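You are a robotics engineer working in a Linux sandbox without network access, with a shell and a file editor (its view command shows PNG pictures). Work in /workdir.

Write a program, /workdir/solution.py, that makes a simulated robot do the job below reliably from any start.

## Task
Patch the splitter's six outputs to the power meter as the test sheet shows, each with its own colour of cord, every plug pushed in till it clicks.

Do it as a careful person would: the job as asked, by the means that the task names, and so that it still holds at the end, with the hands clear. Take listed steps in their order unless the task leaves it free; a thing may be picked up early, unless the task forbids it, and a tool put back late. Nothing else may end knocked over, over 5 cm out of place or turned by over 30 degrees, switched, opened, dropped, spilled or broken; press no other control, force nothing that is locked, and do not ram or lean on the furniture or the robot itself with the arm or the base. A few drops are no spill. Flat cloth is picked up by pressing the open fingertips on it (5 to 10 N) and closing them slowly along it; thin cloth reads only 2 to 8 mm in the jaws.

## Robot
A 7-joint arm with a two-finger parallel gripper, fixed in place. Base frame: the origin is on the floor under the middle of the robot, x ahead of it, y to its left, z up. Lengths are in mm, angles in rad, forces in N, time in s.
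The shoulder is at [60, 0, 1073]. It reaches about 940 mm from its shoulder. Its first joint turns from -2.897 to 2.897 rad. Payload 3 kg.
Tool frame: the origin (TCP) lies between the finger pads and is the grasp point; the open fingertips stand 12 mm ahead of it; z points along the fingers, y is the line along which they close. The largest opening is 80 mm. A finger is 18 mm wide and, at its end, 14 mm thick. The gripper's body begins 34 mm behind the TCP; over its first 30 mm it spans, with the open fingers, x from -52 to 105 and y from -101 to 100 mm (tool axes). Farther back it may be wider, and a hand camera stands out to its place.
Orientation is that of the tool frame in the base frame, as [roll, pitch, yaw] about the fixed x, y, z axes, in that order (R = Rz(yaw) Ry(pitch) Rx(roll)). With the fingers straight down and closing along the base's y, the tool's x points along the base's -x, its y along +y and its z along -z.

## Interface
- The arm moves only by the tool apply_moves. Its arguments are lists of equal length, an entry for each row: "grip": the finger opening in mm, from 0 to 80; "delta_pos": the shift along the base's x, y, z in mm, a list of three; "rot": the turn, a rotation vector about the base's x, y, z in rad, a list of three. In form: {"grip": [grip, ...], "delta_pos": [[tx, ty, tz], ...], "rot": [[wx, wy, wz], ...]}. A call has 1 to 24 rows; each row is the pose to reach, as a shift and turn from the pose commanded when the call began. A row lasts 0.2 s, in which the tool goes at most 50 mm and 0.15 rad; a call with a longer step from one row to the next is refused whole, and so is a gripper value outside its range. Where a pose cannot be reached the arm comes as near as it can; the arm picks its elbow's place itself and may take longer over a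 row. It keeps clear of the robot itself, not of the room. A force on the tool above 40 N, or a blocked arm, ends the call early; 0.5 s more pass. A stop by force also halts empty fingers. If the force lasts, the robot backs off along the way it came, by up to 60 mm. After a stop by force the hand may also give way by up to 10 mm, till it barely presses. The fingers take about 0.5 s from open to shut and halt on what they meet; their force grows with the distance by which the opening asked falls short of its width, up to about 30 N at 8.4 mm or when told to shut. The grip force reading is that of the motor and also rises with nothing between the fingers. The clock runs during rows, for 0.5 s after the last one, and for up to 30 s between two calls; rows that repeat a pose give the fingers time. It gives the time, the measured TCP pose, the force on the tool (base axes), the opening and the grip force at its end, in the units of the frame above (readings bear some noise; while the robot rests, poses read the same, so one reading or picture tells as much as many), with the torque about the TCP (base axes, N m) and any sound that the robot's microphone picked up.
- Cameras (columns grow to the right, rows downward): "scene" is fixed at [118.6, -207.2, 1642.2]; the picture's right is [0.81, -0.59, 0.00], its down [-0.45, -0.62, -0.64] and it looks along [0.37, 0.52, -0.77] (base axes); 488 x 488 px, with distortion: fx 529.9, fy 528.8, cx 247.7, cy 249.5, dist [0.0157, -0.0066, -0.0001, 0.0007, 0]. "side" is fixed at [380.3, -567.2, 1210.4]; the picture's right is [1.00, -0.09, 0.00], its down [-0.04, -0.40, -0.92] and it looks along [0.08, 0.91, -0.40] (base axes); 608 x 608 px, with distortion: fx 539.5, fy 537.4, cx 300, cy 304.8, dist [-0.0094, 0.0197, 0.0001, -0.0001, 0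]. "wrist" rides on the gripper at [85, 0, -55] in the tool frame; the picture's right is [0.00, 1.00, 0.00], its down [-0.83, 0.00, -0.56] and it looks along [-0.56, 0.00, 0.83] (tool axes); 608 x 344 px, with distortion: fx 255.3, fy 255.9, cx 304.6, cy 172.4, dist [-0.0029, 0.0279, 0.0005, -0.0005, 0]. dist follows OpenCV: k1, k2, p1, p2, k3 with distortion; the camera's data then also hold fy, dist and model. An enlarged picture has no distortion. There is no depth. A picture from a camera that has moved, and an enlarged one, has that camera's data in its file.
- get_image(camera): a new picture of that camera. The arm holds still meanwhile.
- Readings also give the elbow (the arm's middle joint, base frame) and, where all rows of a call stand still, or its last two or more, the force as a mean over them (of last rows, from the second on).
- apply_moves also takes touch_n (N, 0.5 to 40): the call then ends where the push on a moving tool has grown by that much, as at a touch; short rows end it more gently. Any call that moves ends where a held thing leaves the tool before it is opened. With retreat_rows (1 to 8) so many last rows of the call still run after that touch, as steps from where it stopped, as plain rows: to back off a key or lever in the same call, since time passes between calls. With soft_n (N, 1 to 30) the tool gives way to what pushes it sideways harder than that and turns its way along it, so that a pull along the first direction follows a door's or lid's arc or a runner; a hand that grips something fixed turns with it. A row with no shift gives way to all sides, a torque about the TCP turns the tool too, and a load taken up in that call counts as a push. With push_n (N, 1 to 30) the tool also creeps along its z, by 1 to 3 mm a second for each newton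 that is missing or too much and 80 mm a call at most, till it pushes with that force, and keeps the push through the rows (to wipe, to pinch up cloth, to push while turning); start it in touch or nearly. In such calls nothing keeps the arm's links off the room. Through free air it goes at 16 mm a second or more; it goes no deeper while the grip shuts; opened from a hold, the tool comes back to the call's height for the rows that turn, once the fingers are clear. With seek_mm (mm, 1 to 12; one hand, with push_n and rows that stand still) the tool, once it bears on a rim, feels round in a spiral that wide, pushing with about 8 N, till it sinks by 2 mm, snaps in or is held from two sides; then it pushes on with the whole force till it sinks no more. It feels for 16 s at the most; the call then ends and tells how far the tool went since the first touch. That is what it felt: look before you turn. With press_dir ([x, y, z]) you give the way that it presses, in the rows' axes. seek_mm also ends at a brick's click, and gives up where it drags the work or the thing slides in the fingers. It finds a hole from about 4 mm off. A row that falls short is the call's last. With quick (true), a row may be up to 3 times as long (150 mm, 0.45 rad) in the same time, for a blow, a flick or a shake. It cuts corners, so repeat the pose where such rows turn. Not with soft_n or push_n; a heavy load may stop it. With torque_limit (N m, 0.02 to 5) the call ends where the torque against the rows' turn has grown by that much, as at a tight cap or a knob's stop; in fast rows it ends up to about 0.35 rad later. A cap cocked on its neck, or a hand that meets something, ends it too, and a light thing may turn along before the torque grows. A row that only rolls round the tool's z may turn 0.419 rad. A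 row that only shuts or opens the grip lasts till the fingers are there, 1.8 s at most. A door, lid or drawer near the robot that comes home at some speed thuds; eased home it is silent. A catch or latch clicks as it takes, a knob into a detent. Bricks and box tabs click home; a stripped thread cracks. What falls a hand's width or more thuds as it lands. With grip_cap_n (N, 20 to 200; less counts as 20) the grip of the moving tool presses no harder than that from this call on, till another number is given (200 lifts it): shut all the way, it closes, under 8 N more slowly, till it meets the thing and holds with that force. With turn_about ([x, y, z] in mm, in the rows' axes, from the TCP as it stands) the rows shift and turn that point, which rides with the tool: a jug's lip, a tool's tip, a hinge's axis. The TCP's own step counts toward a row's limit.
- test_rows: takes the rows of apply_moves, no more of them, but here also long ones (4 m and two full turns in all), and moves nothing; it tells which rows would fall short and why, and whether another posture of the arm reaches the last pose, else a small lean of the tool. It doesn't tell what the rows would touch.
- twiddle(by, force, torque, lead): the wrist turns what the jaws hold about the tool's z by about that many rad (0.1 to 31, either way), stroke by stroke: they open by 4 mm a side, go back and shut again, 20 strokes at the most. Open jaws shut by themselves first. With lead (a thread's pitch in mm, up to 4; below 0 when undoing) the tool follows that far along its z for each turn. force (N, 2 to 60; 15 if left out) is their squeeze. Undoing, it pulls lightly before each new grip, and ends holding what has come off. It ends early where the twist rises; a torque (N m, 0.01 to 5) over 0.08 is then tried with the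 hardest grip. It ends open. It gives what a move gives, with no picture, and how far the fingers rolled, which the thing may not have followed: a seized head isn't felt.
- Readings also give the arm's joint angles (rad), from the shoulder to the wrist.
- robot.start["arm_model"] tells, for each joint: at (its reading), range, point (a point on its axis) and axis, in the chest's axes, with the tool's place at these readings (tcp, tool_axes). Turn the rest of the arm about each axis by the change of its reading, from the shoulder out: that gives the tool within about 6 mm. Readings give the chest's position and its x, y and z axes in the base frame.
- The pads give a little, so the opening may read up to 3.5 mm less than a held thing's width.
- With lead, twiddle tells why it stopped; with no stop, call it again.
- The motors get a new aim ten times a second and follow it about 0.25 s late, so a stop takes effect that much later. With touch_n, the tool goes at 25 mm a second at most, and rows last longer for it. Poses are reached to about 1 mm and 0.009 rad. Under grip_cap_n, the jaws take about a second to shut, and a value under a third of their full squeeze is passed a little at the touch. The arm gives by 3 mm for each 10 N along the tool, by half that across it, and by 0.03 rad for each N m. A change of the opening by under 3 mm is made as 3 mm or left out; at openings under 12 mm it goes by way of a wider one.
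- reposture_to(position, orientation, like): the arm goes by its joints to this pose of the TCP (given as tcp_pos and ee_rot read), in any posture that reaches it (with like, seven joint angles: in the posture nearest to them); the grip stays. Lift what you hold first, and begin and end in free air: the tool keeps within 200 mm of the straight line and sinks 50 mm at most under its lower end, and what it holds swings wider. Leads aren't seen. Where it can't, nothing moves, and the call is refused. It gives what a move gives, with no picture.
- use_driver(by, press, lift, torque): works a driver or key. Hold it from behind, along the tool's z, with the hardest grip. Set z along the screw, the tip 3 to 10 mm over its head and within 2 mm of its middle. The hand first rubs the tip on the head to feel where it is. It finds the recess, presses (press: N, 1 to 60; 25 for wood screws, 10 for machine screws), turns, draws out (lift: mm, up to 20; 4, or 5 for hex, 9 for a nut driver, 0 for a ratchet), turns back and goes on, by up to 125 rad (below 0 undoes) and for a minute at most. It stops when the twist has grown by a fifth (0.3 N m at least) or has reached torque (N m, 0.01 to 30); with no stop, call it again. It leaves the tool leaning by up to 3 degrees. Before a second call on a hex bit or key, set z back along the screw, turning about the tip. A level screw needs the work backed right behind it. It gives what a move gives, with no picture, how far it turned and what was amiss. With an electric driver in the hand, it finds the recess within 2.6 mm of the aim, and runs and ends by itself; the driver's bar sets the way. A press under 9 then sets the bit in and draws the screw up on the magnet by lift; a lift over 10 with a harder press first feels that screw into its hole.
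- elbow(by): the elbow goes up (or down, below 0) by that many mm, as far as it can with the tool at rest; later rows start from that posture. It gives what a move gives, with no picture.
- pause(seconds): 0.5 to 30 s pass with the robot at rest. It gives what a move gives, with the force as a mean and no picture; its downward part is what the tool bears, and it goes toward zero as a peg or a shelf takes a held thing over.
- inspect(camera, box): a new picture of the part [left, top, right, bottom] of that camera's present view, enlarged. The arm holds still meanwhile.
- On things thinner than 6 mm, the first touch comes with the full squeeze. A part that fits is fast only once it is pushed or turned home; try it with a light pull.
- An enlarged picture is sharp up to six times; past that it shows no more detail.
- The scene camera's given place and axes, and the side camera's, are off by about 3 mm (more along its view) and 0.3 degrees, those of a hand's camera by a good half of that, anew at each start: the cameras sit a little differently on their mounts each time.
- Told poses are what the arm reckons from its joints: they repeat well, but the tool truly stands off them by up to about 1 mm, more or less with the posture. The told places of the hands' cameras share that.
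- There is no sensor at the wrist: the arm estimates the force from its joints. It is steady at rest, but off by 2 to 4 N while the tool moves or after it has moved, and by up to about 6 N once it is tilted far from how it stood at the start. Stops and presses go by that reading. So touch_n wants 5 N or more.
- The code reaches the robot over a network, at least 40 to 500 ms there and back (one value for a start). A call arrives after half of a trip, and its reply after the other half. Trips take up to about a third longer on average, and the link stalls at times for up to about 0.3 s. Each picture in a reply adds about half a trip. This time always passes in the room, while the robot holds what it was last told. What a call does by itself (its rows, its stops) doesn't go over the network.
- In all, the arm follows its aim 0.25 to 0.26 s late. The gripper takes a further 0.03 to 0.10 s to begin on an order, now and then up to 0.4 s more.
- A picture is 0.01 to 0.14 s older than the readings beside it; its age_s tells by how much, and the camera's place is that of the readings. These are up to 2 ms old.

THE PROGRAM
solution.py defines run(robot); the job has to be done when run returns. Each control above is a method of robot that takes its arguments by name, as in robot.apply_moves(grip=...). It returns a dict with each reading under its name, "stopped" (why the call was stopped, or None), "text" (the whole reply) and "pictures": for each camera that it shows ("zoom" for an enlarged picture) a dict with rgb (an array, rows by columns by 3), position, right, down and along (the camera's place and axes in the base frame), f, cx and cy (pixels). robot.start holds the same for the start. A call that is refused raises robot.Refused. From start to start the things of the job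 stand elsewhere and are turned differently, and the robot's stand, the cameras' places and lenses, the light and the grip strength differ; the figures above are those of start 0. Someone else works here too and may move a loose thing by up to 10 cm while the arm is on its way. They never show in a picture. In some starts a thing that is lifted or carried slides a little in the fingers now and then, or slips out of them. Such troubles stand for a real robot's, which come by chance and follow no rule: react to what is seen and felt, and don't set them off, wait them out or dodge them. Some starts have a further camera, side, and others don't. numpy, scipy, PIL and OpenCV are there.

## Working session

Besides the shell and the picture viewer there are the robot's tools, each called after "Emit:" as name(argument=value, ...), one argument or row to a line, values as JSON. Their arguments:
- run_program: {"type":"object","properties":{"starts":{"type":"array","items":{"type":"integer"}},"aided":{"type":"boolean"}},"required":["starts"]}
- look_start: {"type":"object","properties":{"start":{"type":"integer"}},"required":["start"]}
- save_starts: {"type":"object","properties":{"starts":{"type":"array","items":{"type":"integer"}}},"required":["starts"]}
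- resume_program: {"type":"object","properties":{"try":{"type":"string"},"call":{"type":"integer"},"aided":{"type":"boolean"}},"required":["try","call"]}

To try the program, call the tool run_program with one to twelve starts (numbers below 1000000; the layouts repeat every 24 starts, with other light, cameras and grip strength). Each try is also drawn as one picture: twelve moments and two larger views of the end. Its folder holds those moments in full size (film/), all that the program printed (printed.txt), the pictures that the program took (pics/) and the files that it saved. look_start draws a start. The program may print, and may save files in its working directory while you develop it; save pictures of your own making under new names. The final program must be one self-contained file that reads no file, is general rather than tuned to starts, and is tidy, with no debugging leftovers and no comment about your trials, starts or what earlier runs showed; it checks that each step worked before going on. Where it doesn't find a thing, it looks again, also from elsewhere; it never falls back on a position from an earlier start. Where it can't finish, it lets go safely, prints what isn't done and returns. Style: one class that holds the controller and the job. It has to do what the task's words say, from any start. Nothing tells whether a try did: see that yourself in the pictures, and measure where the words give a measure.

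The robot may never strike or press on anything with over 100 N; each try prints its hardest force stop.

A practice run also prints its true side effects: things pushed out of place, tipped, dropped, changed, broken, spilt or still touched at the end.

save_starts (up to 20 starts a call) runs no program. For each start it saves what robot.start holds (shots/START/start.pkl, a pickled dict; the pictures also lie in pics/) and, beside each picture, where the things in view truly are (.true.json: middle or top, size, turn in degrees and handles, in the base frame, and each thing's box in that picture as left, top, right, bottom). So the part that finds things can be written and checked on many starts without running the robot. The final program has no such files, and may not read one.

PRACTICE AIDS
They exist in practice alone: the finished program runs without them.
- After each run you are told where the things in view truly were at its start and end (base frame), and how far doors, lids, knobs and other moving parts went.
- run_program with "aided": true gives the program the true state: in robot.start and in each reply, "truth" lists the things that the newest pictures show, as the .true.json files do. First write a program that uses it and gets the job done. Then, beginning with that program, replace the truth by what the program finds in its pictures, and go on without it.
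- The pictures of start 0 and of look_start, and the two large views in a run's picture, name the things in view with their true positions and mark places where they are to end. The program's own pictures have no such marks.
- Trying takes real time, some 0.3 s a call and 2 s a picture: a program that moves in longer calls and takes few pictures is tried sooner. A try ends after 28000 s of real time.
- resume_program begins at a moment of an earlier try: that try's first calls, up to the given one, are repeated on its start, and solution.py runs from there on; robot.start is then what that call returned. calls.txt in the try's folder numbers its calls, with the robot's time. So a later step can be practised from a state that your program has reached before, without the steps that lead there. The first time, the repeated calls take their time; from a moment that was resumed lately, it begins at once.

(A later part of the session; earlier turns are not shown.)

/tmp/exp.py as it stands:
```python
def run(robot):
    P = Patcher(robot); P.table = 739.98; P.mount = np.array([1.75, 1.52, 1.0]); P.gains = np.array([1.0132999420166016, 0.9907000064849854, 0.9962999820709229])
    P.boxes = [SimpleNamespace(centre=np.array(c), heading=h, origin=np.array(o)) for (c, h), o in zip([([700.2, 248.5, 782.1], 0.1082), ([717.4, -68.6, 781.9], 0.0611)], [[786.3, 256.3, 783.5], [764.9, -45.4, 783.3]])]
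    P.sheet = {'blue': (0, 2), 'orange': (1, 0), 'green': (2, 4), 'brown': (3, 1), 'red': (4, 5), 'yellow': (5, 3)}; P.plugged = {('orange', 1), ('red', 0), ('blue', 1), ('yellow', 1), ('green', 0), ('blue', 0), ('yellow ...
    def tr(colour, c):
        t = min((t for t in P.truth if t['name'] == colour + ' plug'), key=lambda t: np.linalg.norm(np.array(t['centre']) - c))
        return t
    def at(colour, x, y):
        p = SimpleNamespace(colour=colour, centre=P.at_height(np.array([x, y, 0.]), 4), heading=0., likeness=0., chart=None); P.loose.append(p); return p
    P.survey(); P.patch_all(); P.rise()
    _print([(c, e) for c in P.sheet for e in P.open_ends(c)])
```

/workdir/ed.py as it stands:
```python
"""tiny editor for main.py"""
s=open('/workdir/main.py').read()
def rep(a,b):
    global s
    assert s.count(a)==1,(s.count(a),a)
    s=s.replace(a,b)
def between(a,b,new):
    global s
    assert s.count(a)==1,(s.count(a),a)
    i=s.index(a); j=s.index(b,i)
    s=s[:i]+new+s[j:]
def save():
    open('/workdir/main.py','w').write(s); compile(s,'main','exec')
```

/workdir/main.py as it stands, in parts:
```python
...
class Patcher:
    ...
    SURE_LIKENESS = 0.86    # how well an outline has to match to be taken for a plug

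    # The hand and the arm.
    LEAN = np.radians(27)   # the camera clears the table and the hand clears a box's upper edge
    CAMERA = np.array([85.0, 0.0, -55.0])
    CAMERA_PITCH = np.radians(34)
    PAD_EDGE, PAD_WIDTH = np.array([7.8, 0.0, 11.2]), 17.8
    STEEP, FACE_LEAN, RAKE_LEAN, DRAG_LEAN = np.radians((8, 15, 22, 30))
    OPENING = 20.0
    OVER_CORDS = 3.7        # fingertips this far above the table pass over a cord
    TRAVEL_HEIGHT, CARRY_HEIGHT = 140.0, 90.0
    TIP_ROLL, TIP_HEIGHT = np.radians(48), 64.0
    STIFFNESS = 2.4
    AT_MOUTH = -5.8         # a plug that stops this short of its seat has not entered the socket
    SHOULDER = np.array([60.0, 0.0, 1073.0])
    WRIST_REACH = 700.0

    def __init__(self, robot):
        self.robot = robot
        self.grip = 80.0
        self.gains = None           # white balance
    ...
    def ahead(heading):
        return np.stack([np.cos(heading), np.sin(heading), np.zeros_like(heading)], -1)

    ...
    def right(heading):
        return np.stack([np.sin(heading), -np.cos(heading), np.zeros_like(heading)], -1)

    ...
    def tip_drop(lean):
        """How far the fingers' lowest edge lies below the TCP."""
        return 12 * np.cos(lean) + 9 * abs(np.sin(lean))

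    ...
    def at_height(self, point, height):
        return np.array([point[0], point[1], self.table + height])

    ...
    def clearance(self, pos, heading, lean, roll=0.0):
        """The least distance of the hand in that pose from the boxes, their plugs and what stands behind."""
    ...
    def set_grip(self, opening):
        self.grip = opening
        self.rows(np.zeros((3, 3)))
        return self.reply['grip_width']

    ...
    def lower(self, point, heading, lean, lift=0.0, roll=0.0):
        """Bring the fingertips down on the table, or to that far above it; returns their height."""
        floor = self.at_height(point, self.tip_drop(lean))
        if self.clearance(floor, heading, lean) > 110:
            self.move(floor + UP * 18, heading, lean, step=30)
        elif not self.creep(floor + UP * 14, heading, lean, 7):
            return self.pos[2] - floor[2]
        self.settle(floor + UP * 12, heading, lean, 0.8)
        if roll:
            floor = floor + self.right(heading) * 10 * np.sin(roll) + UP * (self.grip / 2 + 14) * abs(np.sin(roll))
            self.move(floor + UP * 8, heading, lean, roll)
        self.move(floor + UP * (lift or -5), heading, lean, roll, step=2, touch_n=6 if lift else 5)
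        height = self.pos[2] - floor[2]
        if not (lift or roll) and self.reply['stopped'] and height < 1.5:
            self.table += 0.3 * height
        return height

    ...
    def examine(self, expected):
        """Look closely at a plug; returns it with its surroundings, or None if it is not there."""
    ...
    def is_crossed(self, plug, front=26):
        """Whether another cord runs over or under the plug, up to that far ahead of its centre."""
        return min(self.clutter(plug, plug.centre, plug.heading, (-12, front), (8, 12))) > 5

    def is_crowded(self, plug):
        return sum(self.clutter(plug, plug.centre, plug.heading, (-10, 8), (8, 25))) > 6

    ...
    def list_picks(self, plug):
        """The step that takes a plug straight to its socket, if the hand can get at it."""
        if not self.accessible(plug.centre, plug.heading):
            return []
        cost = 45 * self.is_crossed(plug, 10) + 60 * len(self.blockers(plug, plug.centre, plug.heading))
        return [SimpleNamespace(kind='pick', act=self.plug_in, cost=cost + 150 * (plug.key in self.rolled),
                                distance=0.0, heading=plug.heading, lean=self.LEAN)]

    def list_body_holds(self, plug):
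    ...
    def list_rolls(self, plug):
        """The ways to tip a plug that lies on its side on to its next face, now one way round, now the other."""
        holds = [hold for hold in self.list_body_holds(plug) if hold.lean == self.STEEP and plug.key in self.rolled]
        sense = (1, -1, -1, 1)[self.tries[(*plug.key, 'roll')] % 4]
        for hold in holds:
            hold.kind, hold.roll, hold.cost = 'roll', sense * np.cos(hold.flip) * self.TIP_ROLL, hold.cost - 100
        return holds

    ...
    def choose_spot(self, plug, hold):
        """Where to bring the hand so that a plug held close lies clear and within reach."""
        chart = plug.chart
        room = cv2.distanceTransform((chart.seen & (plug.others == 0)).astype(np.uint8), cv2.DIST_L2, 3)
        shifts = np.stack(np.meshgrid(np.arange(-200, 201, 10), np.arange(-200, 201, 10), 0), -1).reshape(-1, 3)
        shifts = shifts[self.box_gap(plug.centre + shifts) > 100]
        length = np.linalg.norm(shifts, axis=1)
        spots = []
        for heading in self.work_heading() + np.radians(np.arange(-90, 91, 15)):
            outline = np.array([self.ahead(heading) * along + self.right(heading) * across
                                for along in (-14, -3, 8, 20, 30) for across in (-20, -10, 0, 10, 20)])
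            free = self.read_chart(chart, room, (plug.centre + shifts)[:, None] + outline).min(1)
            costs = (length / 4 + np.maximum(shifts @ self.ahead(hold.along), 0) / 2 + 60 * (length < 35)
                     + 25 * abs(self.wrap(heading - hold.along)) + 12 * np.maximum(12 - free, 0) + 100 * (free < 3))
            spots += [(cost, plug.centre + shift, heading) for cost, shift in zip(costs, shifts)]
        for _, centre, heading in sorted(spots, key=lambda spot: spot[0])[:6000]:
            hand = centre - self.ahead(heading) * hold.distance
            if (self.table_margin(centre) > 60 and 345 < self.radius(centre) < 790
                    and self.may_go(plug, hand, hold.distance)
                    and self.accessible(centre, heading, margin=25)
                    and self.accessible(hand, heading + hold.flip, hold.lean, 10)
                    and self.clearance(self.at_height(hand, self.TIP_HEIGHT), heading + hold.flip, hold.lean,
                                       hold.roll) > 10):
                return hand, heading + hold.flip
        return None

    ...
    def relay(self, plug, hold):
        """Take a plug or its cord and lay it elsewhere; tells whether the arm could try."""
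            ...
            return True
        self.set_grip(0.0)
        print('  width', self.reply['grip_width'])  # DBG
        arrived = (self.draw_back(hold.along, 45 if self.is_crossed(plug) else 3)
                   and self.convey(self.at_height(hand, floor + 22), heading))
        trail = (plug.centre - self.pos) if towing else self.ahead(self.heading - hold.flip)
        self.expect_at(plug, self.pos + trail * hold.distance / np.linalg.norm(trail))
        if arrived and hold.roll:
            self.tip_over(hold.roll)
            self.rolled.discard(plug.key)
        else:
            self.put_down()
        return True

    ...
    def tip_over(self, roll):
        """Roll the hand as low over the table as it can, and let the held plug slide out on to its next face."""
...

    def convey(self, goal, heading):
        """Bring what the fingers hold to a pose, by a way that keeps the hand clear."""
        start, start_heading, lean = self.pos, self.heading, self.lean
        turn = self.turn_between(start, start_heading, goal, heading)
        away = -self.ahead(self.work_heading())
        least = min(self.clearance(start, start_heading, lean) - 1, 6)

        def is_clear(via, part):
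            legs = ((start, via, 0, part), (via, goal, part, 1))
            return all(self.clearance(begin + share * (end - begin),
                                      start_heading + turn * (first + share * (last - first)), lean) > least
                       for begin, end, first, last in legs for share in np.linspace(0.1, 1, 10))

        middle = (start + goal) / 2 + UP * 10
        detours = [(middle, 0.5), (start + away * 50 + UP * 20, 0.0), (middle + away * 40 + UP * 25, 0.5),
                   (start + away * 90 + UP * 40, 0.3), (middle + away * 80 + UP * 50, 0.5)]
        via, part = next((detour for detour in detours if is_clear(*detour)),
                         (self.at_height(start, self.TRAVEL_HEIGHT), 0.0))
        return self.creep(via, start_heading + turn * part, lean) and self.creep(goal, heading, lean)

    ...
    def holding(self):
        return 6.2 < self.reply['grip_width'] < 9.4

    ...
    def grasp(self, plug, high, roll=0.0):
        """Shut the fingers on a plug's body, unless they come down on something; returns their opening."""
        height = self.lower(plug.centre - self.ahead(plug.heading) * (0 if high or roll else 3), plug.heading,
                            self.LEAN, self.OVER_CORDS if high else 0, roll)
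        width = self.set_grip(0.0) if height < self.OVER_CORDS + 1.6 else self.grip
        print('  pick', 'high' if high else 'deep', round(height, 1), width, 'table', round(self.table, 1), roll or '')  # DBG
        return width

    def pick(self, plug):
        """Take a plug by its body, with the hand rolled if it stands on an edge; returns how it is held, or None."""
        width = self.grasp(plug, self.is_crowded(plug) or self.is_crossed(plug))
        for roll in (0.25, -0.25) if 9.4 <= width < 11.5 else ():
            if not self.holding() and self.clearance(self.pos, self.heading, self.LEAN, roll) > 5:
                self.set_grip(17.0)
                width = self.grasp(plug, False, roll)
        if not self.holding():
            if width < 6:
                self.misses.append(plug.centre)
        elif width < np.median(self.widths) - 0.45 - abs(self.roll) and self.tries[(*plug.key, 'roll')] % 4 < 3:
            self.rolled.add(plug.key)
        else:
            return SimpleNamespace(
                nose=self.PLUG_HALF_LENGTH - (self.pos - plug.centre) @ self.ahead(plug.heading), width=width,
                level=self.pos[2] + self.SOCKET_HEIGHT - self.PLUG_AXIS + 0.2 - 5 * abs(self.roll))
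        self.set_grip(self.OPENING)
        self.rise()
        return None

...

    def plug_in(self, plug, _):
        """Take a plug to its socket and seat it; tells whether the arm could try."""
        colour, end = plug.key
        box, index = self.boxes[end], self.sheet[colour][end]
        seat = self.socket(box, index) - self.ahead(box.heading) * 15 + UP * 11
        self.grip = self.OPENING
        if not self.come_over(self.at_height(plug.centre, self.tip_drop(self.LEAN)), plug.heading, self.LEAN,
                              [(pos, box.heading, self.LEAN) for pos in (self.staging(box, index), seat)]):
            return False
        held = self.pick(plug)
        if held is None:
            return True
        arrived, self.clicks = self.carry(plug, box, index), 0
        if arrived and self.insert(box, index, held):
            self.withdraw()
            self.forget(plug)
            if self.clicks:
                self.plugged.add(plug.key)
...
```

```bash
cd /workdir; grep -v '@\|seated' runs/063_start2/log.txt | cut -c1-170 | head -120
```

```text
survey 1326 missing 0 [('green', 427, -55, -44, 0.96, 56)]
  truth off [1.1 0.3 1. ] -90 [739.0, 750.0]
1329 handle green 1 [429.9 -57.3] -44 0.98 tries 0 direct True crossed False cord 400 {'pick': 0, 'cord': 33, 'body': 40}
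  pick deep 0.1 7.2 table 740.0 
  truth off [ 0.1 -0.3  1. ] -89 [739.0, 750.0]
1348 handle green 1 [429.9 -58.7] -43 0.98 tries 1 direct True crossed False cord 400 {'pick': 193, 'roll': -50, 'cord': 33, 'body': 40}
  relay d -3.0 cost -50 at [432. -61.] -43 skew 0 lean 8 to [432. -21.] -40 roll
  height 4.0
  width 7.0
  tip None 48 7.0
  truth off [ 0.8 -0.1  1. ] -89 [739.0, 751.0]
1377 handle green 1 [436.2 -23.9] -25 0.98 tries 2 direct True crossed False cord 400 {'pick': 20, 'cord': 33, 'body': 40}
  pick deep 0.4 7.0 table 740.1 
  truth off [0.3 1.3 0.9] -91 [739.0, 751.0]
1399 handle green 1 [436.7 -26.3] -27 0.98 tries 3 direct True crossed False cord 400 {'pick': 225, 'roll': -2, 'cord': 33, 'body': 40}
  relay d -3.0 cost -2 at [439. -28.] -27 skew 0 lean 8 to [429.  12.] -25 roll
  height 4.0
  width 7.0
  tip None -48 7.0
  truth off [0.7 0.4 0.9] -92 [739.0, 750.0]
1427 handle green 1 [416.3 -14.4] -34 0.98 tries 4 direct True crossed False cord 400 {'pick': 44, 'cord': 33, 'body': 40}
  relay d 40.0 cost 33 at [385.   9.] -48 skew 0 lean 27 to [406.  41.] -40 cord
  height -0.1
  width 0.0
  truth off [ 1.6  0.6 -0.1] 177 [740.0, 749.0]
1452 handle green 1 [429.4   8.4] -31 0.99 tries 5 direct True crossed False cord 270 {'pick': 33, 'cord': 73, 'body': 40}
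  pick deep 0.3 7.0 table 740.1 
  truth off [ 0.7  0.1 -0.1] 177 [740.0, 749.0]
1470 handle green 1 [429.3   7.9] -31 0.99 tries 6 direct True crossed False cord 400 {'pick': 277, 'roll': 16, 'cord': 70, 'body': 40}
  relay d -3.0 cost 16 at [432.   6.] -31 skew 0 lean 8 to [432. -33.] -25 roll
  height 3.1
  width 7.0
  tip None -48 7.0
  truth off [ 1.9  0.7 -0.1] 175 [740.0, 749.0]
1498 handle green 1 [423.1 -57.7] -45 0.97 tries 7 direct True crossed False cord 400 {'pick': 66, 'cord': 70, 'body': 40}
  relay d -3.0 cost 40 at [425. -60.] -45 skew 0 lean 27 to [445. -30.] -40 body
  height 3.4
  width 6.8
  truth off [ 1.2  0.4 -0.1] 177 [740.0, 749.0]
1523 handle green 1 [440.8 -32.4] -28 0.99 tries 8 direct True crossed False cord 400 {'pick': 63, 'cord': 68, 'body': 71}
  pick deep 0.4 7.0 table 740.2 
  refit [1.2 0.2 0.4] -0.7 13.1 aside 0.4 z 793.6 level 793.5
     press -7.0 11.7
  insert 0 lateral -0.1 z -0.2
  refit [ 0.1  0.  -0.1] 0.1 13.2 aside 0.4 z 793.8 level 793.5
     press -7.1 13.7
  insert 0 lateral -0.1 z -0.0
  refit [-0.1  0.1 -0. ] -0.0 13.3 aside 0.2 z 793.8 level 793.5
     press -6.9 12.5
     seek -6.2
  insert 0 lateral -0.3 z 3.0
  failed, arrived True None 7.0 [0.4 0.7 0. ]
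remeasured [718.5 -68.7 782.9] 3.1 13.3 moved 42.8
check 0 []
  truth off [0.  0.3 3.8] 40 [739.0, 757.0]
1638 handle green 1 [ 597.  -129.3] -5 0.97 tries 10 direct True crossed False cord 400 {'pick': 74, 'cord': 119, 'body': 77}
  pick high 3.6 7.2 table 740.2 
  refit [ 0.3 -0.  -0.5] -0.2 13.3 aside 0.8 z 796.3 level 796.9
     press -6.8 12.4
  insert 0 lateral -0.1 z -0.7
  refit [0.  0.1 0.1] 0.1 13.2 aside 0.7 z 796.0 level 796.9
     press -6.8 13.3
  insert 0 lateral -0.2 z -0.4
  refit [ 0.2 -0.   0.2] -0.1 13.2 aside 0.8 z 796.3 level 796.9
     press -7.0 11.2
     seek -6.6
  insert 0 lateral 0.1 z -0.4
  failed, arrived True None 7.2 [0.4 0.9 0.4]
remeasured [718.8 -69.1 783.4] 3.0 13.3 moved 43.3
check 0 []
  truth off [0.2 0.7 4.8] 22 [739.0, 759.0]
1729 handle green 1 [ 592.8 -128.7] -1 0.96 tries 12 direct True crossed False cord 400 {'pick': 386, 'roll': 55, 'cord': 104, 'body': 73}
  relay d -3.0 cost 55 at [ 596. -129.] -1 skew 0 lean 8 to [ 556. -168.] 5 roll
  height 4.2
  width 7.4
  tip None 48 7.2
  truth off [1.5 1.7 0.8] 178 [740.0, 750.0]
1761 handle green 1 [ 554.5 -158.7] 2 0.99 tries 13 direct True crossed False cord 400 {'pick': 93, 'cord': 69, 'body': 86}
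  relay d 50.0 cost 69 at [ 508. -152.] -49 skew 0 lean 27 to [ 496. -138.] -55 cord
  height 0.5
  width 0.4
  truth off [1.2 2.  0.6] 178 [740.0, 751.0]
1789 handle green 1 [ 537.8 -160. ] -7 0.98 tries 14 direct True crossed False cord 400 {'pick': 93, 'cord': 100, 'body': 76}
  relay d -3.0 cost 76 at [ 541. -160.] -7 skew 0 lean 27 to [ 521. -191.] -10 body
  height 3.8
  width 6.8
  truth off [1.5 1.4 0.6] 179 [740.0, 750.0]
1816 handle green 1 [ 519.5 -187.4] -22 0.99 tries 15 direct True crossed False cord 400 {'pick': 119, 'cord': 105, 'body': 105}
  relay d 40.0 cost 105 at [ 485. -170.] -33 skew 20 lean 27 to [ 467. -134.] -55 cord
  height 0.1
  width 0.8
  truth off [ 1.6 -0.1  0.6] 169 [740.0, 749.0]
1841 handle green 1 [ 486.4 -171.9] -36 0.98 tries 16 direct True crossed False cord 400 {'pick': 104, 'cord': 129, 'body': 111}
  pick deep -0.1 7.0 table 740.4 
  truth off [0.7 0.3 0.6] 180 [740.0, 750.0]
1859 handle green 1 [ 485.3 -174.3] -35 0.98 tries 17 direct True crossed False cord 400 {'pick': 398, 'roll': 106, 'cord': 125, 'body': 121}
  relay d -3.0 cost 106 at [ 488. -176.] 145 skew -180 lean 8 to [ 458. -156.] 140 roll
  height 3.4
  width 7.0
  tip None -48 7.0
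  truth off [1.4 0.8 0.6] 178 [740.0, 750.0]
1898 handle green 1 [ 463.6 -150.8] -36 0.98 tries 18 direct True crossed False cord 400 {'pick': 94, 'cord': 124, 'body': 133}
  pick deep 0.0 7.0 table 740.4 
  truth off [1.8 0.3 0.6] 178 [740.0, 749.0]
1929 handle green 1 [ 462.2 -152.3] -37 0.98 tries 19 direct True crossed False cord 400 {'pick': 406, 'roll': 173, 'cord': 131, 'body': 100}
  relay d -3.0 cost 100 at [ 465. -154.] -37 skew 0 lean 27 to [ 444. -124.] -40 body
  height 4.3
  width 7.0
  truth off [ 1.3 -0.6  0.6] 180 [740.0, 750.0]
1954 handle green 1 [ 439.7 -124.4] -37 0.99 tries 20 direct True crossed False cord 400 {'pick': 440, 'roll': 125, 'cord': 137, 'body': 142}
  relay d -3.0 cost 125 at [ 442. -126.] 143 skew -180 lean 8 to [441. -87.] 125 roll
  height 3.9
  width 7.0
  tip None 48 7.0
  truth off [ 1.7 -0.2  0.6] 178 [740.0, 750.0]
1987 handle green 1 [ 416.3 -111.8] -55 0.99 tries 21 direct True crossed False cord 400 {'pick': 155, 'cord': 130, 'body': 164}
  relay d 55.0 cost 130 at [393. -65.] -93 skew 0 lean 27 to [442. -37.] -85 cord
  height -0.2
  width 0.0
  truth off [ 0.8 -1.  -0.3] 172 [740.0, 749.0]
```

```bash
cd /workdir; ls runs/063_start2/film | head -20; ls runs/063_start2/pics | head -12; ls runs/063_start2/pics | wc -l; cat pl.py; cat mont.py
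```

```text
00_1316s.png
01_1387s.png
02_1462s.png
03_1462s.png
04_1543s.png
05_1624s.png
06_1713s.png
07_1803s.png
08_1898s.png
09_1898s.png
10_2000s.png
11_2076s.png
1007_wrist.json
1007_wrist.png
1026_wrist.json
1026_wrist.png
1040_wrist.json
1040_wrist.png
1054_wrist.json
1054_wrist.png
1071_wrist.json
1071_wrist.png
1086_wrist.json
1086_wrist.png
72
"""pl.py RUN START T...: plan views round the handled plug at these times"""
import sys,re,rl,cv2,numpy as np,off
from mont import mont
ims=[]; run,s=sys.argv[1:3]
for t in sys.argv[3:]:
    P=rl.load(run,s,float(t)); f=rl.pic_at(P,float(t)); v=off.see(P,f)
    c=None
    for l in open(P.dir+'/log.txt'):
        m=re.match(r'(\d+) handle \w+ \d \[\s*(\S+)\s+(\S+?)\s*\]',l)
        if m and int(m[1])<=float(t)+1: c=np.array([float(m[2]),float(m[3]),P.table+3])
    h=P.work_heading(); R,A=P.right(h),P.ahead(h); S=0.95; n=400
    im=P.rectify(v,v.rgb,c-R*n/2/S+A*n*0.55/S,R/S,-A/S,(n,n))
    im=np.ascontiguousarray(np.clip(im[...,::-1]*1.1,0,255).astype(np.uint8)); cv2.putText(im,f'{s}:{t}',(2,14),0,0.5,(0,0,255),1); ims.append(im)
mont(ims,3,'v/a.png')
import sys,cv2,numpy as np
def mont(ims,cols,out=None):
    h=max(i.shape[0] for i in ims);w=max(i.shape[1] for i in ims)
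    rows=(len(ims)+cols-1)//cols
    M=np.zeros((rows*h,cols*w,3),np.uint8)
    for k,i in enumerate(ims):
        M[k//cols*h:k//cols*h+i.shape[0],k%cols*w:k%cols*w+i.shape[1]]=i
    if out: cv2.imwrite(out,M)
    return M
if __name__=='__main__':
    ims=[]
    for f in sys.argv[3:]:
        i=cv2.imread(f); cv2.putText(i,f[-28:],(3,12),0,0.4,(0,255,255),1); ims.append(i)
    mont(ims,int(sys.argv[2]),sys.argv[1])
```

View /workdir/runs/063_start2/film.png

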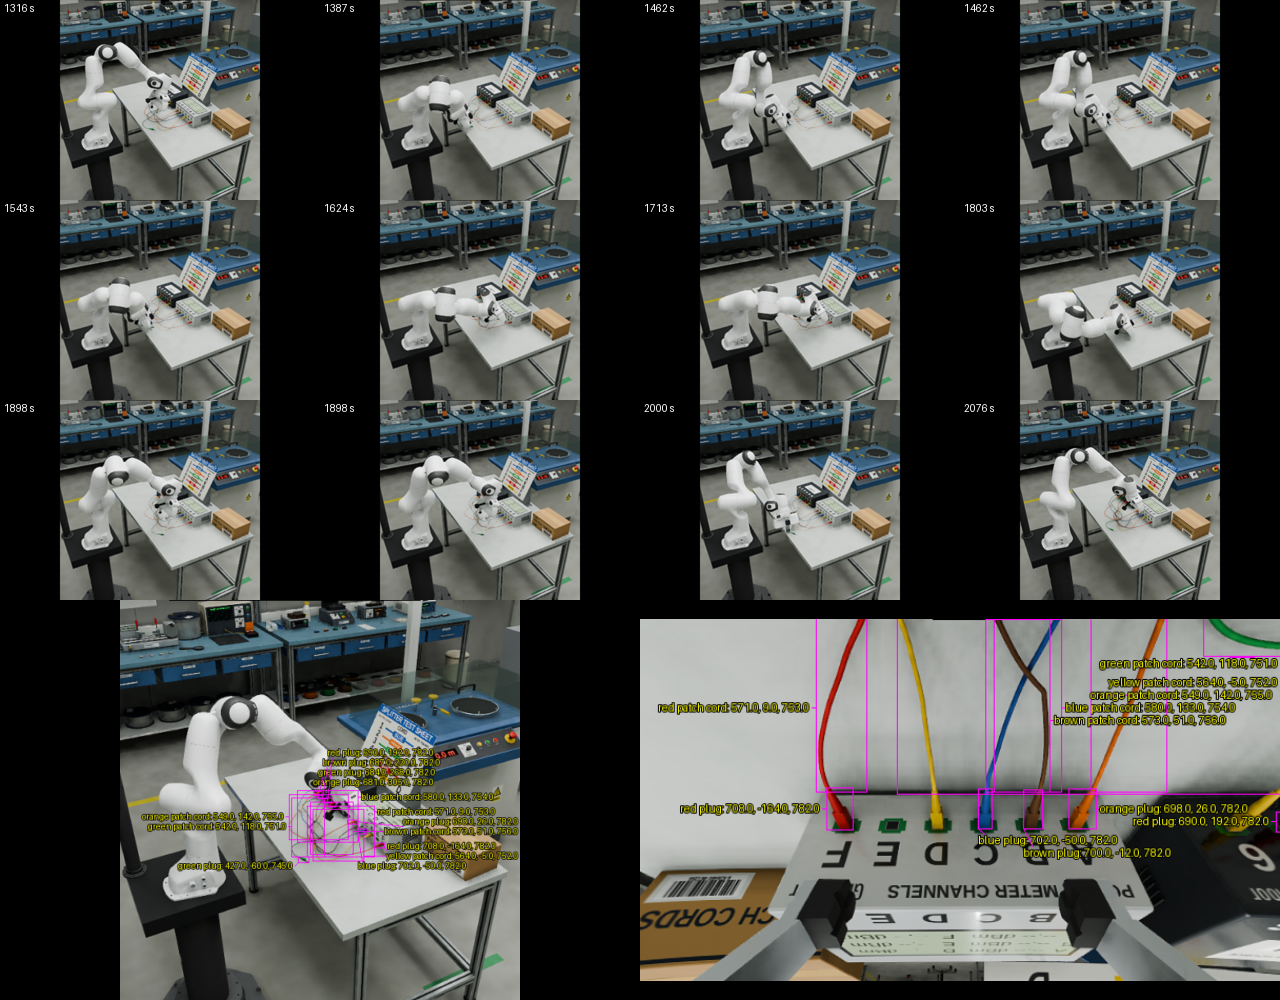

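```bash
cd /workdir; cat rl.py | head -50; ls runs/063_start2/pics/*.png | sed 's/.*\///' | sort -n | tr '\n' ' '; grep -n 'get_image' runs/063_start2/calls.txt | awk '{print $1,$2}' | tail -40 | tr '\n' ';'
```

```text
"""load a run: Patcher with boxes, table, gains from its log"""
import re,glob,numpy as np,off,cv2
from types import SimpleNamespace as NS
good={'blue': (0, 2), 'orange': (1, 0), 'green': (2, 4), 'brown': (3, 1), 'red': (4, 5),'yellow': (5, 3)}
def nums(s): return [float(x) for x in re.findall(r'-?\d+\.?\d*',s)]
def load(run,start,t=0):
    d=f'runs/{run}_start{start}'; P=off.mk(); P.sheet=good; P.boxes=[]; P.dir=d
    P.times={int(l.split()[0]):float(l.split()[1]) for l in open(d+'/calls.txt') if l[0].isdigit()}
    P.pics=sorted(glob.glob(d+'/pics/*wrist.png'),key=lambda f:int(f.split('/')[-1].split('_')[0]))
    shots=[l.split() for l in open(d+'/calls.txt') if 'get_image' in l]
    P.calls={num(f):int(l[0]) for f,l in zip(P.pics[1:],shots)}
    P.times={num(f):float(l[1]) for f,l in zip(P.pics[1:],shots)}
    P.gains=off.see(P,P.pics[1]).gains
    for l in open(d+'/log.txt'):
        m=re.match(r'(?:survey )?(\d+) ',l)
        if m and int(m[1])>max(t,100): break
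        n=nums(l)
        if l.startswith('box'): P.boxes.append(NS(centre=np.array(n[:3]),heading=np.radians(n[3])))
        if l.startswith('pads'):
            P.mount=np.array(n[3:6])
            for b in P.boxes: b.centre=b.centre+P.attitude(b.heading,P.FACE_LEAN).apply(P.mount)
        if l.startswith('table'): P.table=n[0]
        if l.startswith('remeasured'):
            b=min(P.boxes,key=lambda b:np.linalg.norm(b.centre-n[:3])); b.centre=np.array(n[:3]); b.heading=np.radians(n[3])
        m=re.match(r'the (\w+) plug at (\w+) . (clicked|was pressed)',l)
        if m and t: P.plugged.add((m[1],int(m[2]=='channel')))
    return P
def num(f): return int(f.split('/')[-1].split('_')[0])
def pic_at(P,t):
    """last wrist picture taken at or before robot time t"""
    return [f for f in P.pics if P.times.get(num(f),0)<=t+0.6][-1]
def plan(P,f,back=150,across=0,size=(1000,560),scale=1.0):
    v=off.see(P,f); h=P.work_heading(); o=P.work_point(back-size[1]/2,across-size[0]/2)+[0,0,2]
    im=P.rectify(v,v.rgb,o,P.right(h)/scale,-P.ahead(h)/scale,(int(size[0]*scale),int(size[1]*scale)))
    return np.clip(im[...,::-1]*1.1,0,255).astype(np.uint8)
717_wrist.png 719_wrist.png 721_wrist.png 723_wrist.png 725_wrist.png 735_wrist.png 751_wrist.png 762_wrist.png 778_wrist.png 792_wrist.png 803_wrist.png 819_wrist.png 833_wrist.png 848_wrist.png 859_wrist.png 870_wrist.png 889_wrist.png 891_wrist.png 901_wrist.png 909_wrist.png 917_wrist.png 936_wrist.png 938_wrist.png 954_wrist.png 968_wrist.png 983_wrist.png 997_wrist.png 1007_wrist.png 1026_wrist.png 1040_wrist.png 1054_wrist.png 1071_wrist.png 1086_wrist.png 1096_wrist.png 1114_wrist.png 1116_wrist.png 597:597 1201.4;607:607 1230.3;626:626 1262.2;641:641 1290.0;655:655 1316.1;657:657 1319.3;659:659 1323.1;661:661 1326.2;663:663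 1329.3;673:673 1348.5;689:689 1377.4;699:699 1399.0;715:715 1426.9;729:729 1452.3;739:739 1470.3;755:755 1498.8;769:769 1523.3;783:783 1563.0;794:794 1580.5;805:805 1597.9;823:823 1635.9;825:825 1638.8;835:835 1661.4;843:843 1675.5;851:851 1689.7;869:869 1726.1;871:871 1729.0;887:887 1761.1;901:901 1789.4;915:915 1816.1;929:929 1841.5;939:939 1859.4;957:957 1898.7;971:971 1929.5;985:985 1953.8;1002:1002 1987.7;1016:1016 2016.4;1026:1026 2035.8;1044:1044 2072.9;1046:1046 2076.1;
```

```bash
cd /workdir; python3 mont.py v/a.png 2 runs/063_start2/pics/{719,721,725,819,938,1054}_wrist.png
```

```text
(no output)
```

View /workdir/v/a.png

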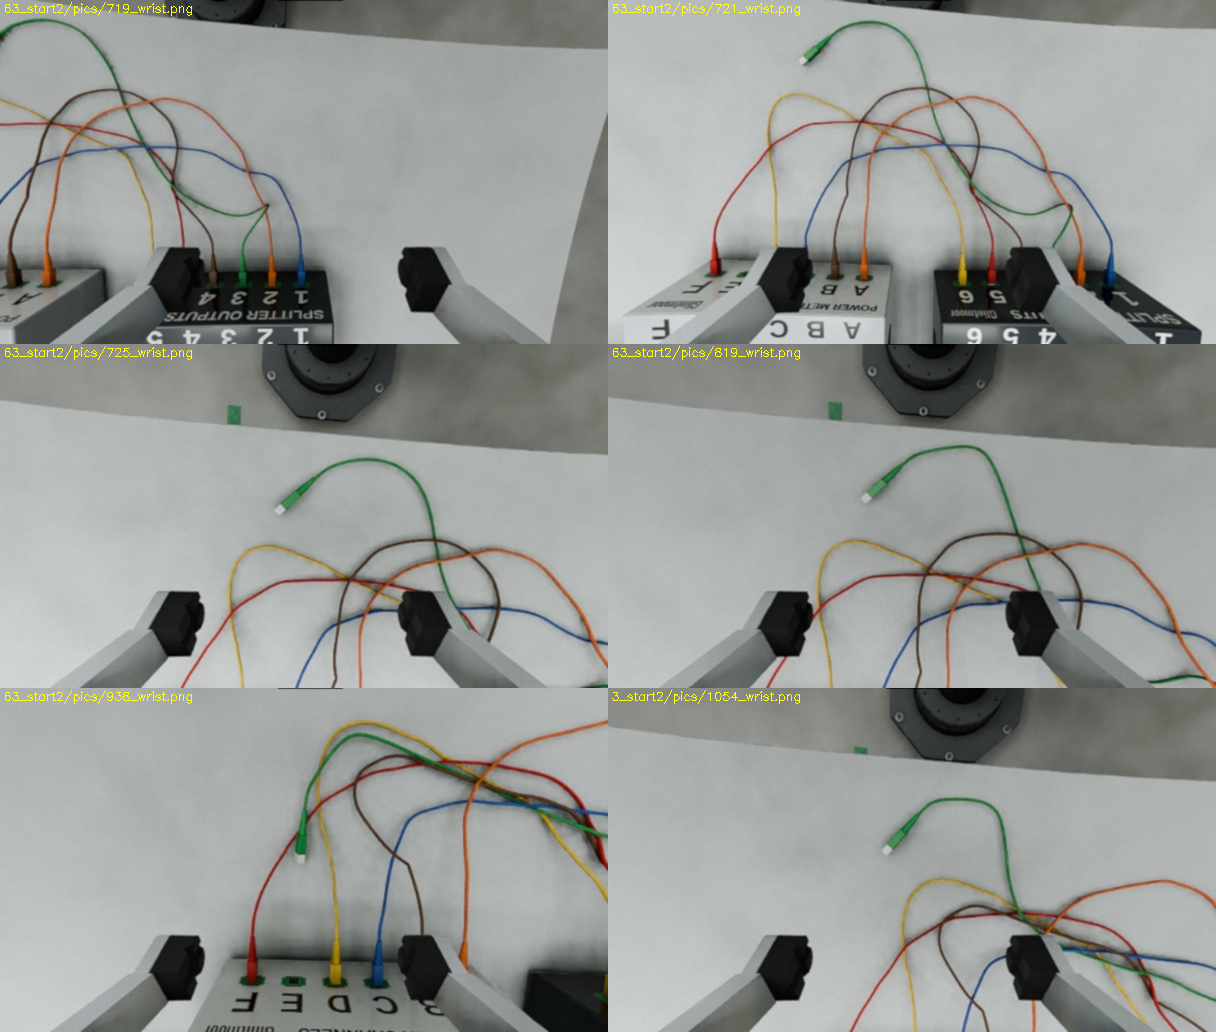

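```bash
cd /workdir; cat > /tmp/e.py <<'EOF'
from ed import *
rep("    TIP_ROLL, TIP_HEIGHT = np.radians(48), 64.0\n", "    GRASP_ROLL, TIP_ROLL, TIP_HEIGHT = np.radians(14), np.radians(50), 66.0\n")
rep("""            hold.kind, hold.roll, hold.cost = 'roll', sense * np.cos(hold.flip) * self.TIP_ROLL, hold.cost - 100
""", """            hold.kind, hold.act, hold.cost = 'roll', self.turn_over, hold.cost - 130
            hold.roll = sense * np.cos(hold.flip) * self.TIP_ROLL
""")
rep("""                                distance=0.0, heading=plug.heading, lean=self.LEAN)]
""", """                                distance=0.0, heading=plug.heading, lean=self.LEAN, roll=0.0)]
""")
rep('''        """Where to bring the hand so that a plug held close lies clear and within reach."""
''', '''        """Where to bring the hand so that a plug held close lies clear and within reach.

        A plug that is to be tipped over is drawn out straight, since a bend in its cord would roll it back.
        """
''')
rep("""            spots += [(cost, plug.centre + shift, heading) for cost, shift in zip(costs, shifts)]
""", """            if hold.roll and plug.cord:
                costs -= (plug.centre + shifts - plug.cord[-1].point) @ self.ahead(heading)
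            spots += [(cost, plug.centre + shift, heading) for cost, shift in zip(costs, shifts)]
""")
rep("""            self.tip_over(hold.roll)
            self.rolled.discard(plug.key)
""", """            self.tip_over(hold.roll)
""")
rep("""    def convey(self, goal, heading):""", '''    def turn_over(self, plug, hold):
        """Tip a plug over and take it up with the hand rolled the other way; tells whether the arm could try."""
        if not self.relay(plug, hold):
            return False
        plug = self.examine(plug)
        for step in self.list_picks(plug) if plug else ():
            step.roll = -np.copysign(self.GRASP_ROLL, hold.roll * np.cos(hold.flip))
            self.plug_in(plug, step)
        return True

    def convey(self, goal, heading):''')
between("    def pick(self, plug):", "        if not self.holding():\n            if width < 6", '''    def pick(self, plug, roll):
        """Take a plug by its body, with the hand rolled if it stands on an edge; returns how it is held, or None."""
        floor = self.at_height(plug.centre, self.tip_drop(self.LEAN))
        rolls = [side for side in (self.GRASP_ROLL, -self.GRASP_ROLL)
                 if self.clearance(floor, plug.heading, self.LEAN, side) > 5]
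        if roll in rolls:
            self.grip = self.NARROW
            width = self.grasp(plug, False, roll)
        else:
            width = self.grasp(plug, self.is_crowded(plug) or self.is_crossed(plug))
        for other in rolls if 9.4 <= width < 11.5 else ():
            if not self.holding() and other != roll:
                self.set_grip(self.NARROW)
                width = self.grasp(plug, False, other)
''')
rep("    OPENING = 20.0\n", "    OPENING, NARROW = 20.0, 17.0\n")
rep("    def plug_in(self, plug, _):", "    def plug_in(self, plug, step):")
rep("held = self.pick(plug)", "held = self.pick(plug, step.roll)")
save()
EOF
PYTHONPATH=/workdir python3 /tmp/e.py; python3 mkexp.py 050 2 1316 xall.txt
```

```text
call 655
```

Emit:
resume_program(
  try="050_start2",
  call=655,
  aided=true,
)

```text
start 2: the program ran to its end; ended at 1501 s after 92 calls; force stops 0; side effects: none; picture: runs/064_start2/film.png
truly, at the start (base frame, mm): blue patch cord middle [622.0, 192.0, 742.0]; blue plug middle [666.0, 487.0, 744.0], turned -8.0 degrees; blue plug middle [579.0, -104.0, 744.0], turned 172.0 degrees; orange patch cord middle [442.0, 110.0, 742.0]; orange plug middle [443.0, 408.0, 744.0], turned 0.0 degrees; orange plug middle [442.0, -188.0, 744.0], turned 180.0 degrees; green patch cord middle [630.0, 170.0, 742.0]; green plug middle [619.0, 465.0, 744.0], turned 1.0 degrees; green plug middle [635.0, -126.0, 744.0], turned -178.0 degrees; brown patch cord middle [539.0, 182.0, 742.0]; brown plug middle [561.0, 479.0, 744.0], turned -4.0 degrees; brown plug middle [517.0, -115.0, 744.0], turned 176.0 degrees; red patch cord middle [696.0, 57.0, 742.0]; red plug middle [660.0, 353.0, 744.0], turned 6.0 degrees; red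 plug middle [735.0, -239.0, 744.0], turned -173.0 degrees; yellow patch cord middle [470.0, 72.0, 742.0]
truly, at the end (base frame, mm): blue patch cord middle [575.0, 138.0, 753.0]; blue plug middle [678.0, 343.0, 782.0], turned -84.0 degrees; blue plug middle [701.0, -49.0, 782.0], turned -88.0 degrees; orange patch cord middle [549.0, 146.0, 755.0]; orange plug middle [681.0, 305.0, 782.0], turned -84.0 degrees; orange plug middle [698.0, 26.0, 782.0], turned -87.0 degrees; green patch cord middle [592.0, 88.0, 756.0]; green plug middle [684.0, 268.0, 782.0], turned -86.0 degrees; green plug middle [704.0, -126.0, 782.0], turned -86.0 degrees; brown patch cord middle [557.0, 75.0, 755.0]; brown plug middle [687.0, 230.0, 781.0], turned -84.0 degrees; brown plug middle [700.0, -11.0, 782.0], turned -87.0 degrees; red patch cord middle [571.0, 11.0, 753.0]; red plug middle [690.0, 192.0, 782.0], turned -85.0 degrees; red plug middle [706.0, -163.0, 782.0], turned -88.0 degrees; yellow patch cord middle [564.0, -6.0, 752.0]
[]
```

```bash
cd /workdir; grep -v '@\|seated\|press\|wiggle' runs/064_start2/log.txt | cut -c1-170 | head -70
```

```text
survey 1326 missing 0 [('green', 427, -55, -44, 0.96, 57)]
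  truth off [1.  0.3 1. ] -90 [739.0, 750.0]
1329 handle green 1 [430.  -57.3] -44 0.98 tries 0 direct True crossed False cord 400 {'pick': 0, 'cord': 33, 'body': 40}
  pick deep 0.2 7.0 table 740.1 
  truth off [0.9 1.  0.9] -90 [739.0, 750.0]
1349 handle green 1 [429.1 -59. ] -44 0.99 tries 1 direct True crossed False cord 400 {'pick': 195, 'cord': 33, 'roll': -80, 'body': 40}
  relay d -3.0 cost -80 at [431. -61.] -44 skew 0 lean 8 to [ 459. -192.] -85 roll
  height 3.7
  width 7.0
  tip None 50 7.0
  pick deep 4.4 0.0 table 740.1 -0.24434609527920614
1407 handle green 1 [ 476.2 -197.7] -85 0.99 tries 2 direct True crossed False cord 400 {'pick': 186, 'cord': 33, 'roll': -39, 'body': 40}
  relay d -3.0 cost -39 at [ 476. -201.] -85 skew 0 lean 8 to [ 446. -181.] -85 roll
  height 4.1
  width 7.8
  tip None -50 7.8
  pick deep -0.4 7.8 table 740.1 0.24434609527920614
  refit [ 0.9  1.4 -0.1] -0.8 12.8 aside 0.5 z 799.2 level 797.0
  insert 1 lateral 0.7 z 0.4
the green plug at channel E clicked in
remeasured [701.2 250.8 782.5] 5.3 11.3 moved 2.3
remeasured [718.2 -67.4 782.3] 3.1 11.4 moved 41.9
check 0 []
```

```bash
cd /workdir; sed -n 8,26p runs/064_start2/log.txt | cut -c1-170; awk '$2>1378 && $2<1405' runs/064_start2/calls.txt | cut -c1-260
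```

```text
  relay d -3.0 cost -80 at [431. -61.] -44 skew 0 lean 8 to [ 459. -192.] -85 roll
  height 3.7
  width 7.0
  tip None 50 7.0
      @ 1398 None stopped in row 4: the force on the tool changed by as much as was aske [1.0, 1.0, -0.0]
  pick deep 4.4 0.0 table 740.1 -0.24434609527920614
1407 handle green 1 [ 476.2 -197.7] -85 0.99 tries 2 direct True crossed False cord 400 {'pick': 186, 'cord': 33, 'roll': -39, 'body': 40}
  relay d -3.0 cost -39 at [ 476. -201.] -85 skew 0 lean 8 to [ 446. -181.] -85 roll
  height 4.1
  width 7.8
  tip None -50 7.8
      @ 1457 None stopped in row 7: the force on the tool changed by as much as was aske [1.0, 0.0, -0.0]
  pick deep -0.4 7.8 table 740.1 0.24434609527920614
  refit [ 0.9  1.4 -0.1] -0.8 12.8 aside 0.5 z 799.2 level 797.0
     press -4.5 1.6
     press -4.4 8.4
     press -4.3 12.3
     press -0.5 7.8
      @ 1489 snap None [-8.0, 0.0, 1.0]
687 1378.8 s apply_moves
688 1382.7 s apply_moves
689 1382.9 s get_image
690 1388.0 s apply_moves
691 1388.3 s test_rows
692 1393.7 s apply_moves
693 1394.9 s apply_moves
694 1396.5 s apply_moves
695 1398.3 s apply_moves
696 1399.8 s apply_moves
697 1401.5 s apply_moves
698 1403.0 s apply_moves
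```

```bash
cd /workdir; cat > /tmp/e.py <<'EOF'
from ed import *
rep("""            self.tip_over(hold.roll)
""", """            self.tip_over(hold.roll)
            self.rolled.discard(plug.key)
""")
rep("self.right(heading) * 10 * np.sin(roll)", "self.right(heading) * 15 * np.sin(roll)")
rep("    OPENING, NARROW = 20.0, 17.0\n", "    OPENING, NARROW = 20.0, 18.0\n")
save()
EOF
PYTHONPATH=/workdir python3 /tmp/e.py; W=200 ./L 059 18 | tail -42
```

```text
210 gre1 (474,25,-99) .98 t0|rake d 100 c38 stroke 151|h0.5|
237 gre0 (568,580,73) .97 t0|rake d 180 c65 stroke 220|h0.5|
263 bro0 (462,559,33) .98 t0 D|pdeep 0.1 7.9 |insert 0 -0.1 z -0.1|OK|S1|
355 blu1 (474,-40,-54) .98 t0|rake d 55 c15 stroke 77|h0.1|
381 blu0 (283,362,-54) .98 t2 D X|phigh 3.6 7.9 |insert 0 -0.1 z 0.1|OK|
440 gre0 (449,516,10) .99 t1 D|pdeep -0.1 7.9 |OK|
477 gre1 (363,40,-86) .98 t1 D X|sweep d 0 c25 stroke 66|@ 490 passed its limit at 40 N (the [-2, -1, 2]|h0.1|
500 bro1 (388,101,-112) .97 t0|R-3 c70 68 sk-180 102 body|h3.8|w7.9|
530 bro1 (435,227,-97) .99 t1|R40 c38 -73 sk20 -78 cord|h-0|w1.1|
559 bro1 (440,265,-83) .98 t2 D|pdeep -0.2 8.2 |OK|
607 red0 (303,470,85) .98 t1 D|phigh 3.4 7.8 |OK|
662 gre1 (366,43,-94) .99 t2 D|phigh 3.7 7.9 |OK|T 113 [740, 749]|
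704 blu1 (425,-1,-80) .98 t1 D|pdeep 0.2 7.2 |T 117 [740, 749]|
725 blu1 (424,-1,-79) .98 t2 D|R130 c-97 -80 lean 8 -79 roll|h-0.1|w1.9|T -95 [739, 781]|
762 blu1 (425,-19,-66) .98 t3 D|R40 c38 -92 sk-20 -64 cord|h0.2|w0|@ 792 thud None [-3, 0, 2]|T -25 [739, 763]|
792 blu1 (456,26,6) .99 t4 D|R125 c-58 -56 lean 8 -49 roll|h-0|w1.6|
827 blu1 (459,17,32) .98 t5 D|R135 c-30 -66 lean 8 -49 roll|h0.1|w2|@ 849 pop None [-2, -2, 1]|twist None 1.26|rm 0.9 19.4 moved 0.9|rm -6.8 23.9 moved 1.2|S0|T 178 [740, 750]|
880 blu0 (496,448,86) .93 t3|rake d 130 c45 stroke 92|h-0|S0|T -180 [739, 761]|
904 blu1 (434,320,-86) .98 t6 X|rake d 45 c51 stroke 45|h-0.1|T 180 [739, 758]|
923 blu1 (417,322,-45) .99 t7 D X|R40 c67 -27 -33 cord|h0|w2|T 176 [737, 754]|
952 blu0 (416,438,81) .92 t4|R85 c70 4 sk-40 4 cord|h0.2|w2.3|T 177 [740, 749]|
973 blu0 (424,410,76) .93 t5|drag h8|T 178 [740, 748]|
993 blu0 (410,412,78) .92 t6|drag h7.9|T 179 [739, 750]|
1013 blu0 (384,415,85) .9 t7 D|pdeep -0 8.2 |OK|
1057 ora1 (305,13,-90) .98 t0|R40 c38 -106 sk-20 -33 cord|R95 c52 -85 -85 cord|R95 c62 -85 lean 8 -85 cord|R125 c110 -55 sk20 lean 8 -55 cord|R40 c117 134 sk-140 147 cord|@ 1117 passed its limit at 40
1136 ora1 (394,23,-87) .95 t1 D X|phigh 3.9 10.6 |
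1157 ora1 (394,23,-87) .95 t2 D|phigh 3.7 10.6 |
1179 ora1 (394,23,-88) .94 t3 D X|R-3 c100 -88 -18 body|h3.5|w10.6|T 0 [739, 754]|
1209 ora1 (433,43,-29) .98 t4 D|pdeep -0.2 8.2 |insert 0 -0.4 z 0.2|insert 0 -0.1 z -0.2|@ 1279 it sank and bears again, or is held from two sides; [-3, -2, 2]|seek -4|insert 0 -1.8 z 0.4|rm -7 21.7 m
1327 yel0 (274,520,90) .97 t0 D|phigh 4 7.8 |OK|
1370 red1 (398,-47,-92) .99 t0 D|sweep d 0 c25 stroke 87|h0|
1394 yel1 (376,10,-115) .98 t0 D|phigh 4 7.8 |insert 0 -0.1 z -0.3|OK|
1450 red1 (399,-46,-94) .98 t1 D|pdeep 0.1 7.9 |OK|
1493 ora0 (304,586,87) .96 t0 D|pdeep -0.3 7.8 |OK|T -180 [739, 752]|
1540 blu1 (442,297,-106) .95 t8 X|R-3 c70 74 sk-180 lean 8 117 body|h4.3|w7.9|T -180 [740, 751]|
1574 blu1 (395,405,-71) .9 t9 D X|phigh 4.7 8.2 |failed, arrived False None 8.2 [-1 -1.3 2.1]|T 179 [739, 754]|
1611 blu1 (432,308,-58) .92 t10|drag h8.4|T 179 [739, 757]|
1639 blu1 (414,318,-94) .99 t11|drag h8.3|T 179 [739, 754]|
1659 blu1 (402,322,-93) .99 t12|R-3 c102 87 sk-180 lean 8 117 body|h4.2|w8|T 179 [739, 755]|
1690 blu1 (308,298,-103) .98 t13|R-3 c161 77 sk-180 lean 8 117 body|h3.8|w8|T -179 [739, 755]|
1718 blu1 (284,313,-106) .98 t14|R40 c99 -153 sk-20 -63 cord|h-0.1|w1.4|T 177 [739, 758]|
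1753 blu1 (324,357,66) .89 t15 D X|phigh 3.8 8.2 |insert 0 -0 z 0.6|insert 0 -0.9 z 0.7|@ 1829 it sank and bears again, or is held from two sides; [-2, -6, 4]|seek -1.9|insert 0 -1.3 z 2.5|rm -8 14.9 
```

```bash
cd /workdir; grep -B3 -A2 'passed its limit' runs/059_*/log.txt | cut -c1-220; ls runs/059_start18 | head; tail -3 runs/059_start18/calls.txt
```

```text
runs/059_start12/log.txt-  insert 1 lateral -0.0 z -0.1
runs/059_start12/log.txt-the yellow plug at output 6 clicked in
runs/059_start12/log.txt-852 handle brown 1 [455.7 178.5] -56 0.98 tries 0 direct True crossed False cord 400 {'pick': 0, 'cord': 33, 'body': 40}
runs/059_start12/log.txt:      @ 863 None stopped in row 9: the force on the tool passed its limit at 40 N (the  [-0.0, 2.0, -1.0]
runs/059_start12/log.txt-  pick deep -0.3 7.8 table 740.0
runs/059_start12/log.txt-  refit [-0.2  0.1  0.1] -0.1 14.8 aside -0.2 z 793.7 level 792.8
--
runs/059_start18/log.txt-the green plug at output 3 clicked in
runs/059_start18/log.txt-477 handle green 1 [363.2  40.3] -86 0.98 tries 1 direct True crossed True cord 400 {'cord': 83, 'sweep': 25, 'pick': 105, 'body': 160}
runs/059_start18/log.txt-  sweep d 0.0 cost 25 at [386.   8.] stroke 66
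runs/059_start18/log.txt:      @ 490 None stopped in row 9: the force on the tool passed its limit at 40 N (the  [-2.0, -1.0, 2.0]
runs/059_start18/log.txt-  height 0.1
runs/059_start18/log.txt-500 handle brown 1 [387.8 101. ] -112 0.97 tries 0 direct False crossed False cord 395 {'cord': 72, 'body': 70}
--
runs/059_start18/log.txt-  relay d 95.0 cost 62 at [305. 107.] -85 skew 0 lean 8 to [370. 185.] -85 cord
runs/059_start18/log.txt-  relay d 125.0 cost 110 at [299. 136.] -55 skew 20 lean 8 to [313. 248.] -55 cord
runs/059_start18/log.txt-  relay d 40.0 cost 117 at [304.  53.] 134 skew -140 lean 27 to [391.  64.] 147 cord
runs/059_start18/log.txt:      @ 1117 None stopped in row 8: the force on the tool passed its limit at 40 N (the  [-3.0, -4.0, 2.0]
runs/059_start18/log.txt-  height 0.2
runs/059_start18/log.txt-  width 0.2
--
runs/059_start7/log.txt-  width 10.4
runs/059_start7/log.txt-1488 handle brown 1 [440.9 -27.5] 2 0.96 tries 22 direct True crossed False cord 400 {'cord': 206, 'body': 219, 'pick': 224}
runs/059_start7/log.txt-  relay d 60.0 cost 206 at [389. -13.] -74 skew 0 lean 8 to [428.  71.] -77 cord
runs/059_start7/log.txt:      @ 1500 None stopped in row 9: the force on the tool passed its limit at 40 N (the  [1.0, 2.0, 0.0]
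runs/059_start7/log.txt-  height -0.4
runs/059_start7/log.txt-  width 1.2
--
runs/059_start8/log.txt-  wall -1 green -3.0 0.97
runs/059_start8/log.txt-proud 40.4 (np.float64(114.0), np.float64(33.0))
runs/059_start8/log.txt-      @ 52 None stopped in row 13: the force on the tool changed by as much as was ask [-2.0, -1.0, -0.0]
runs/059_start8/log.txt:      @ 55 None stopped in row 11: the force on the tool passed its limit at 40 N (the [-0.0, -0.0, -0.0]
runs/059_start8/log.txt-remeasured [624.7 423.4 782.2] 3.7 17.6 moved 13.8
runs/059_start8/log.txt-proud 23.8 (np.float64(76.0), np.float64(13.0))
calls.txt
film
film.png
log.txt
pics
printed.txt
solution.py
986 1869.0 s get_image
987 1871.3 s apply_moves
988 1871.3 s get_image
```

```bash
cd /workdir; cat > /tmp/e.py <<'EOF'
from ed import *
rep("heading, lean, roll, step=2, touch_n=6 if lift else 5)", "heading, lean, roll, step=1.3, touch_n=6 if lift else 5)")
save()
EOF
PYTHONPATH=/workdir python3 /tmp/e.py; CAP=2400 python3 dev.py
```

```text
(no output)
```

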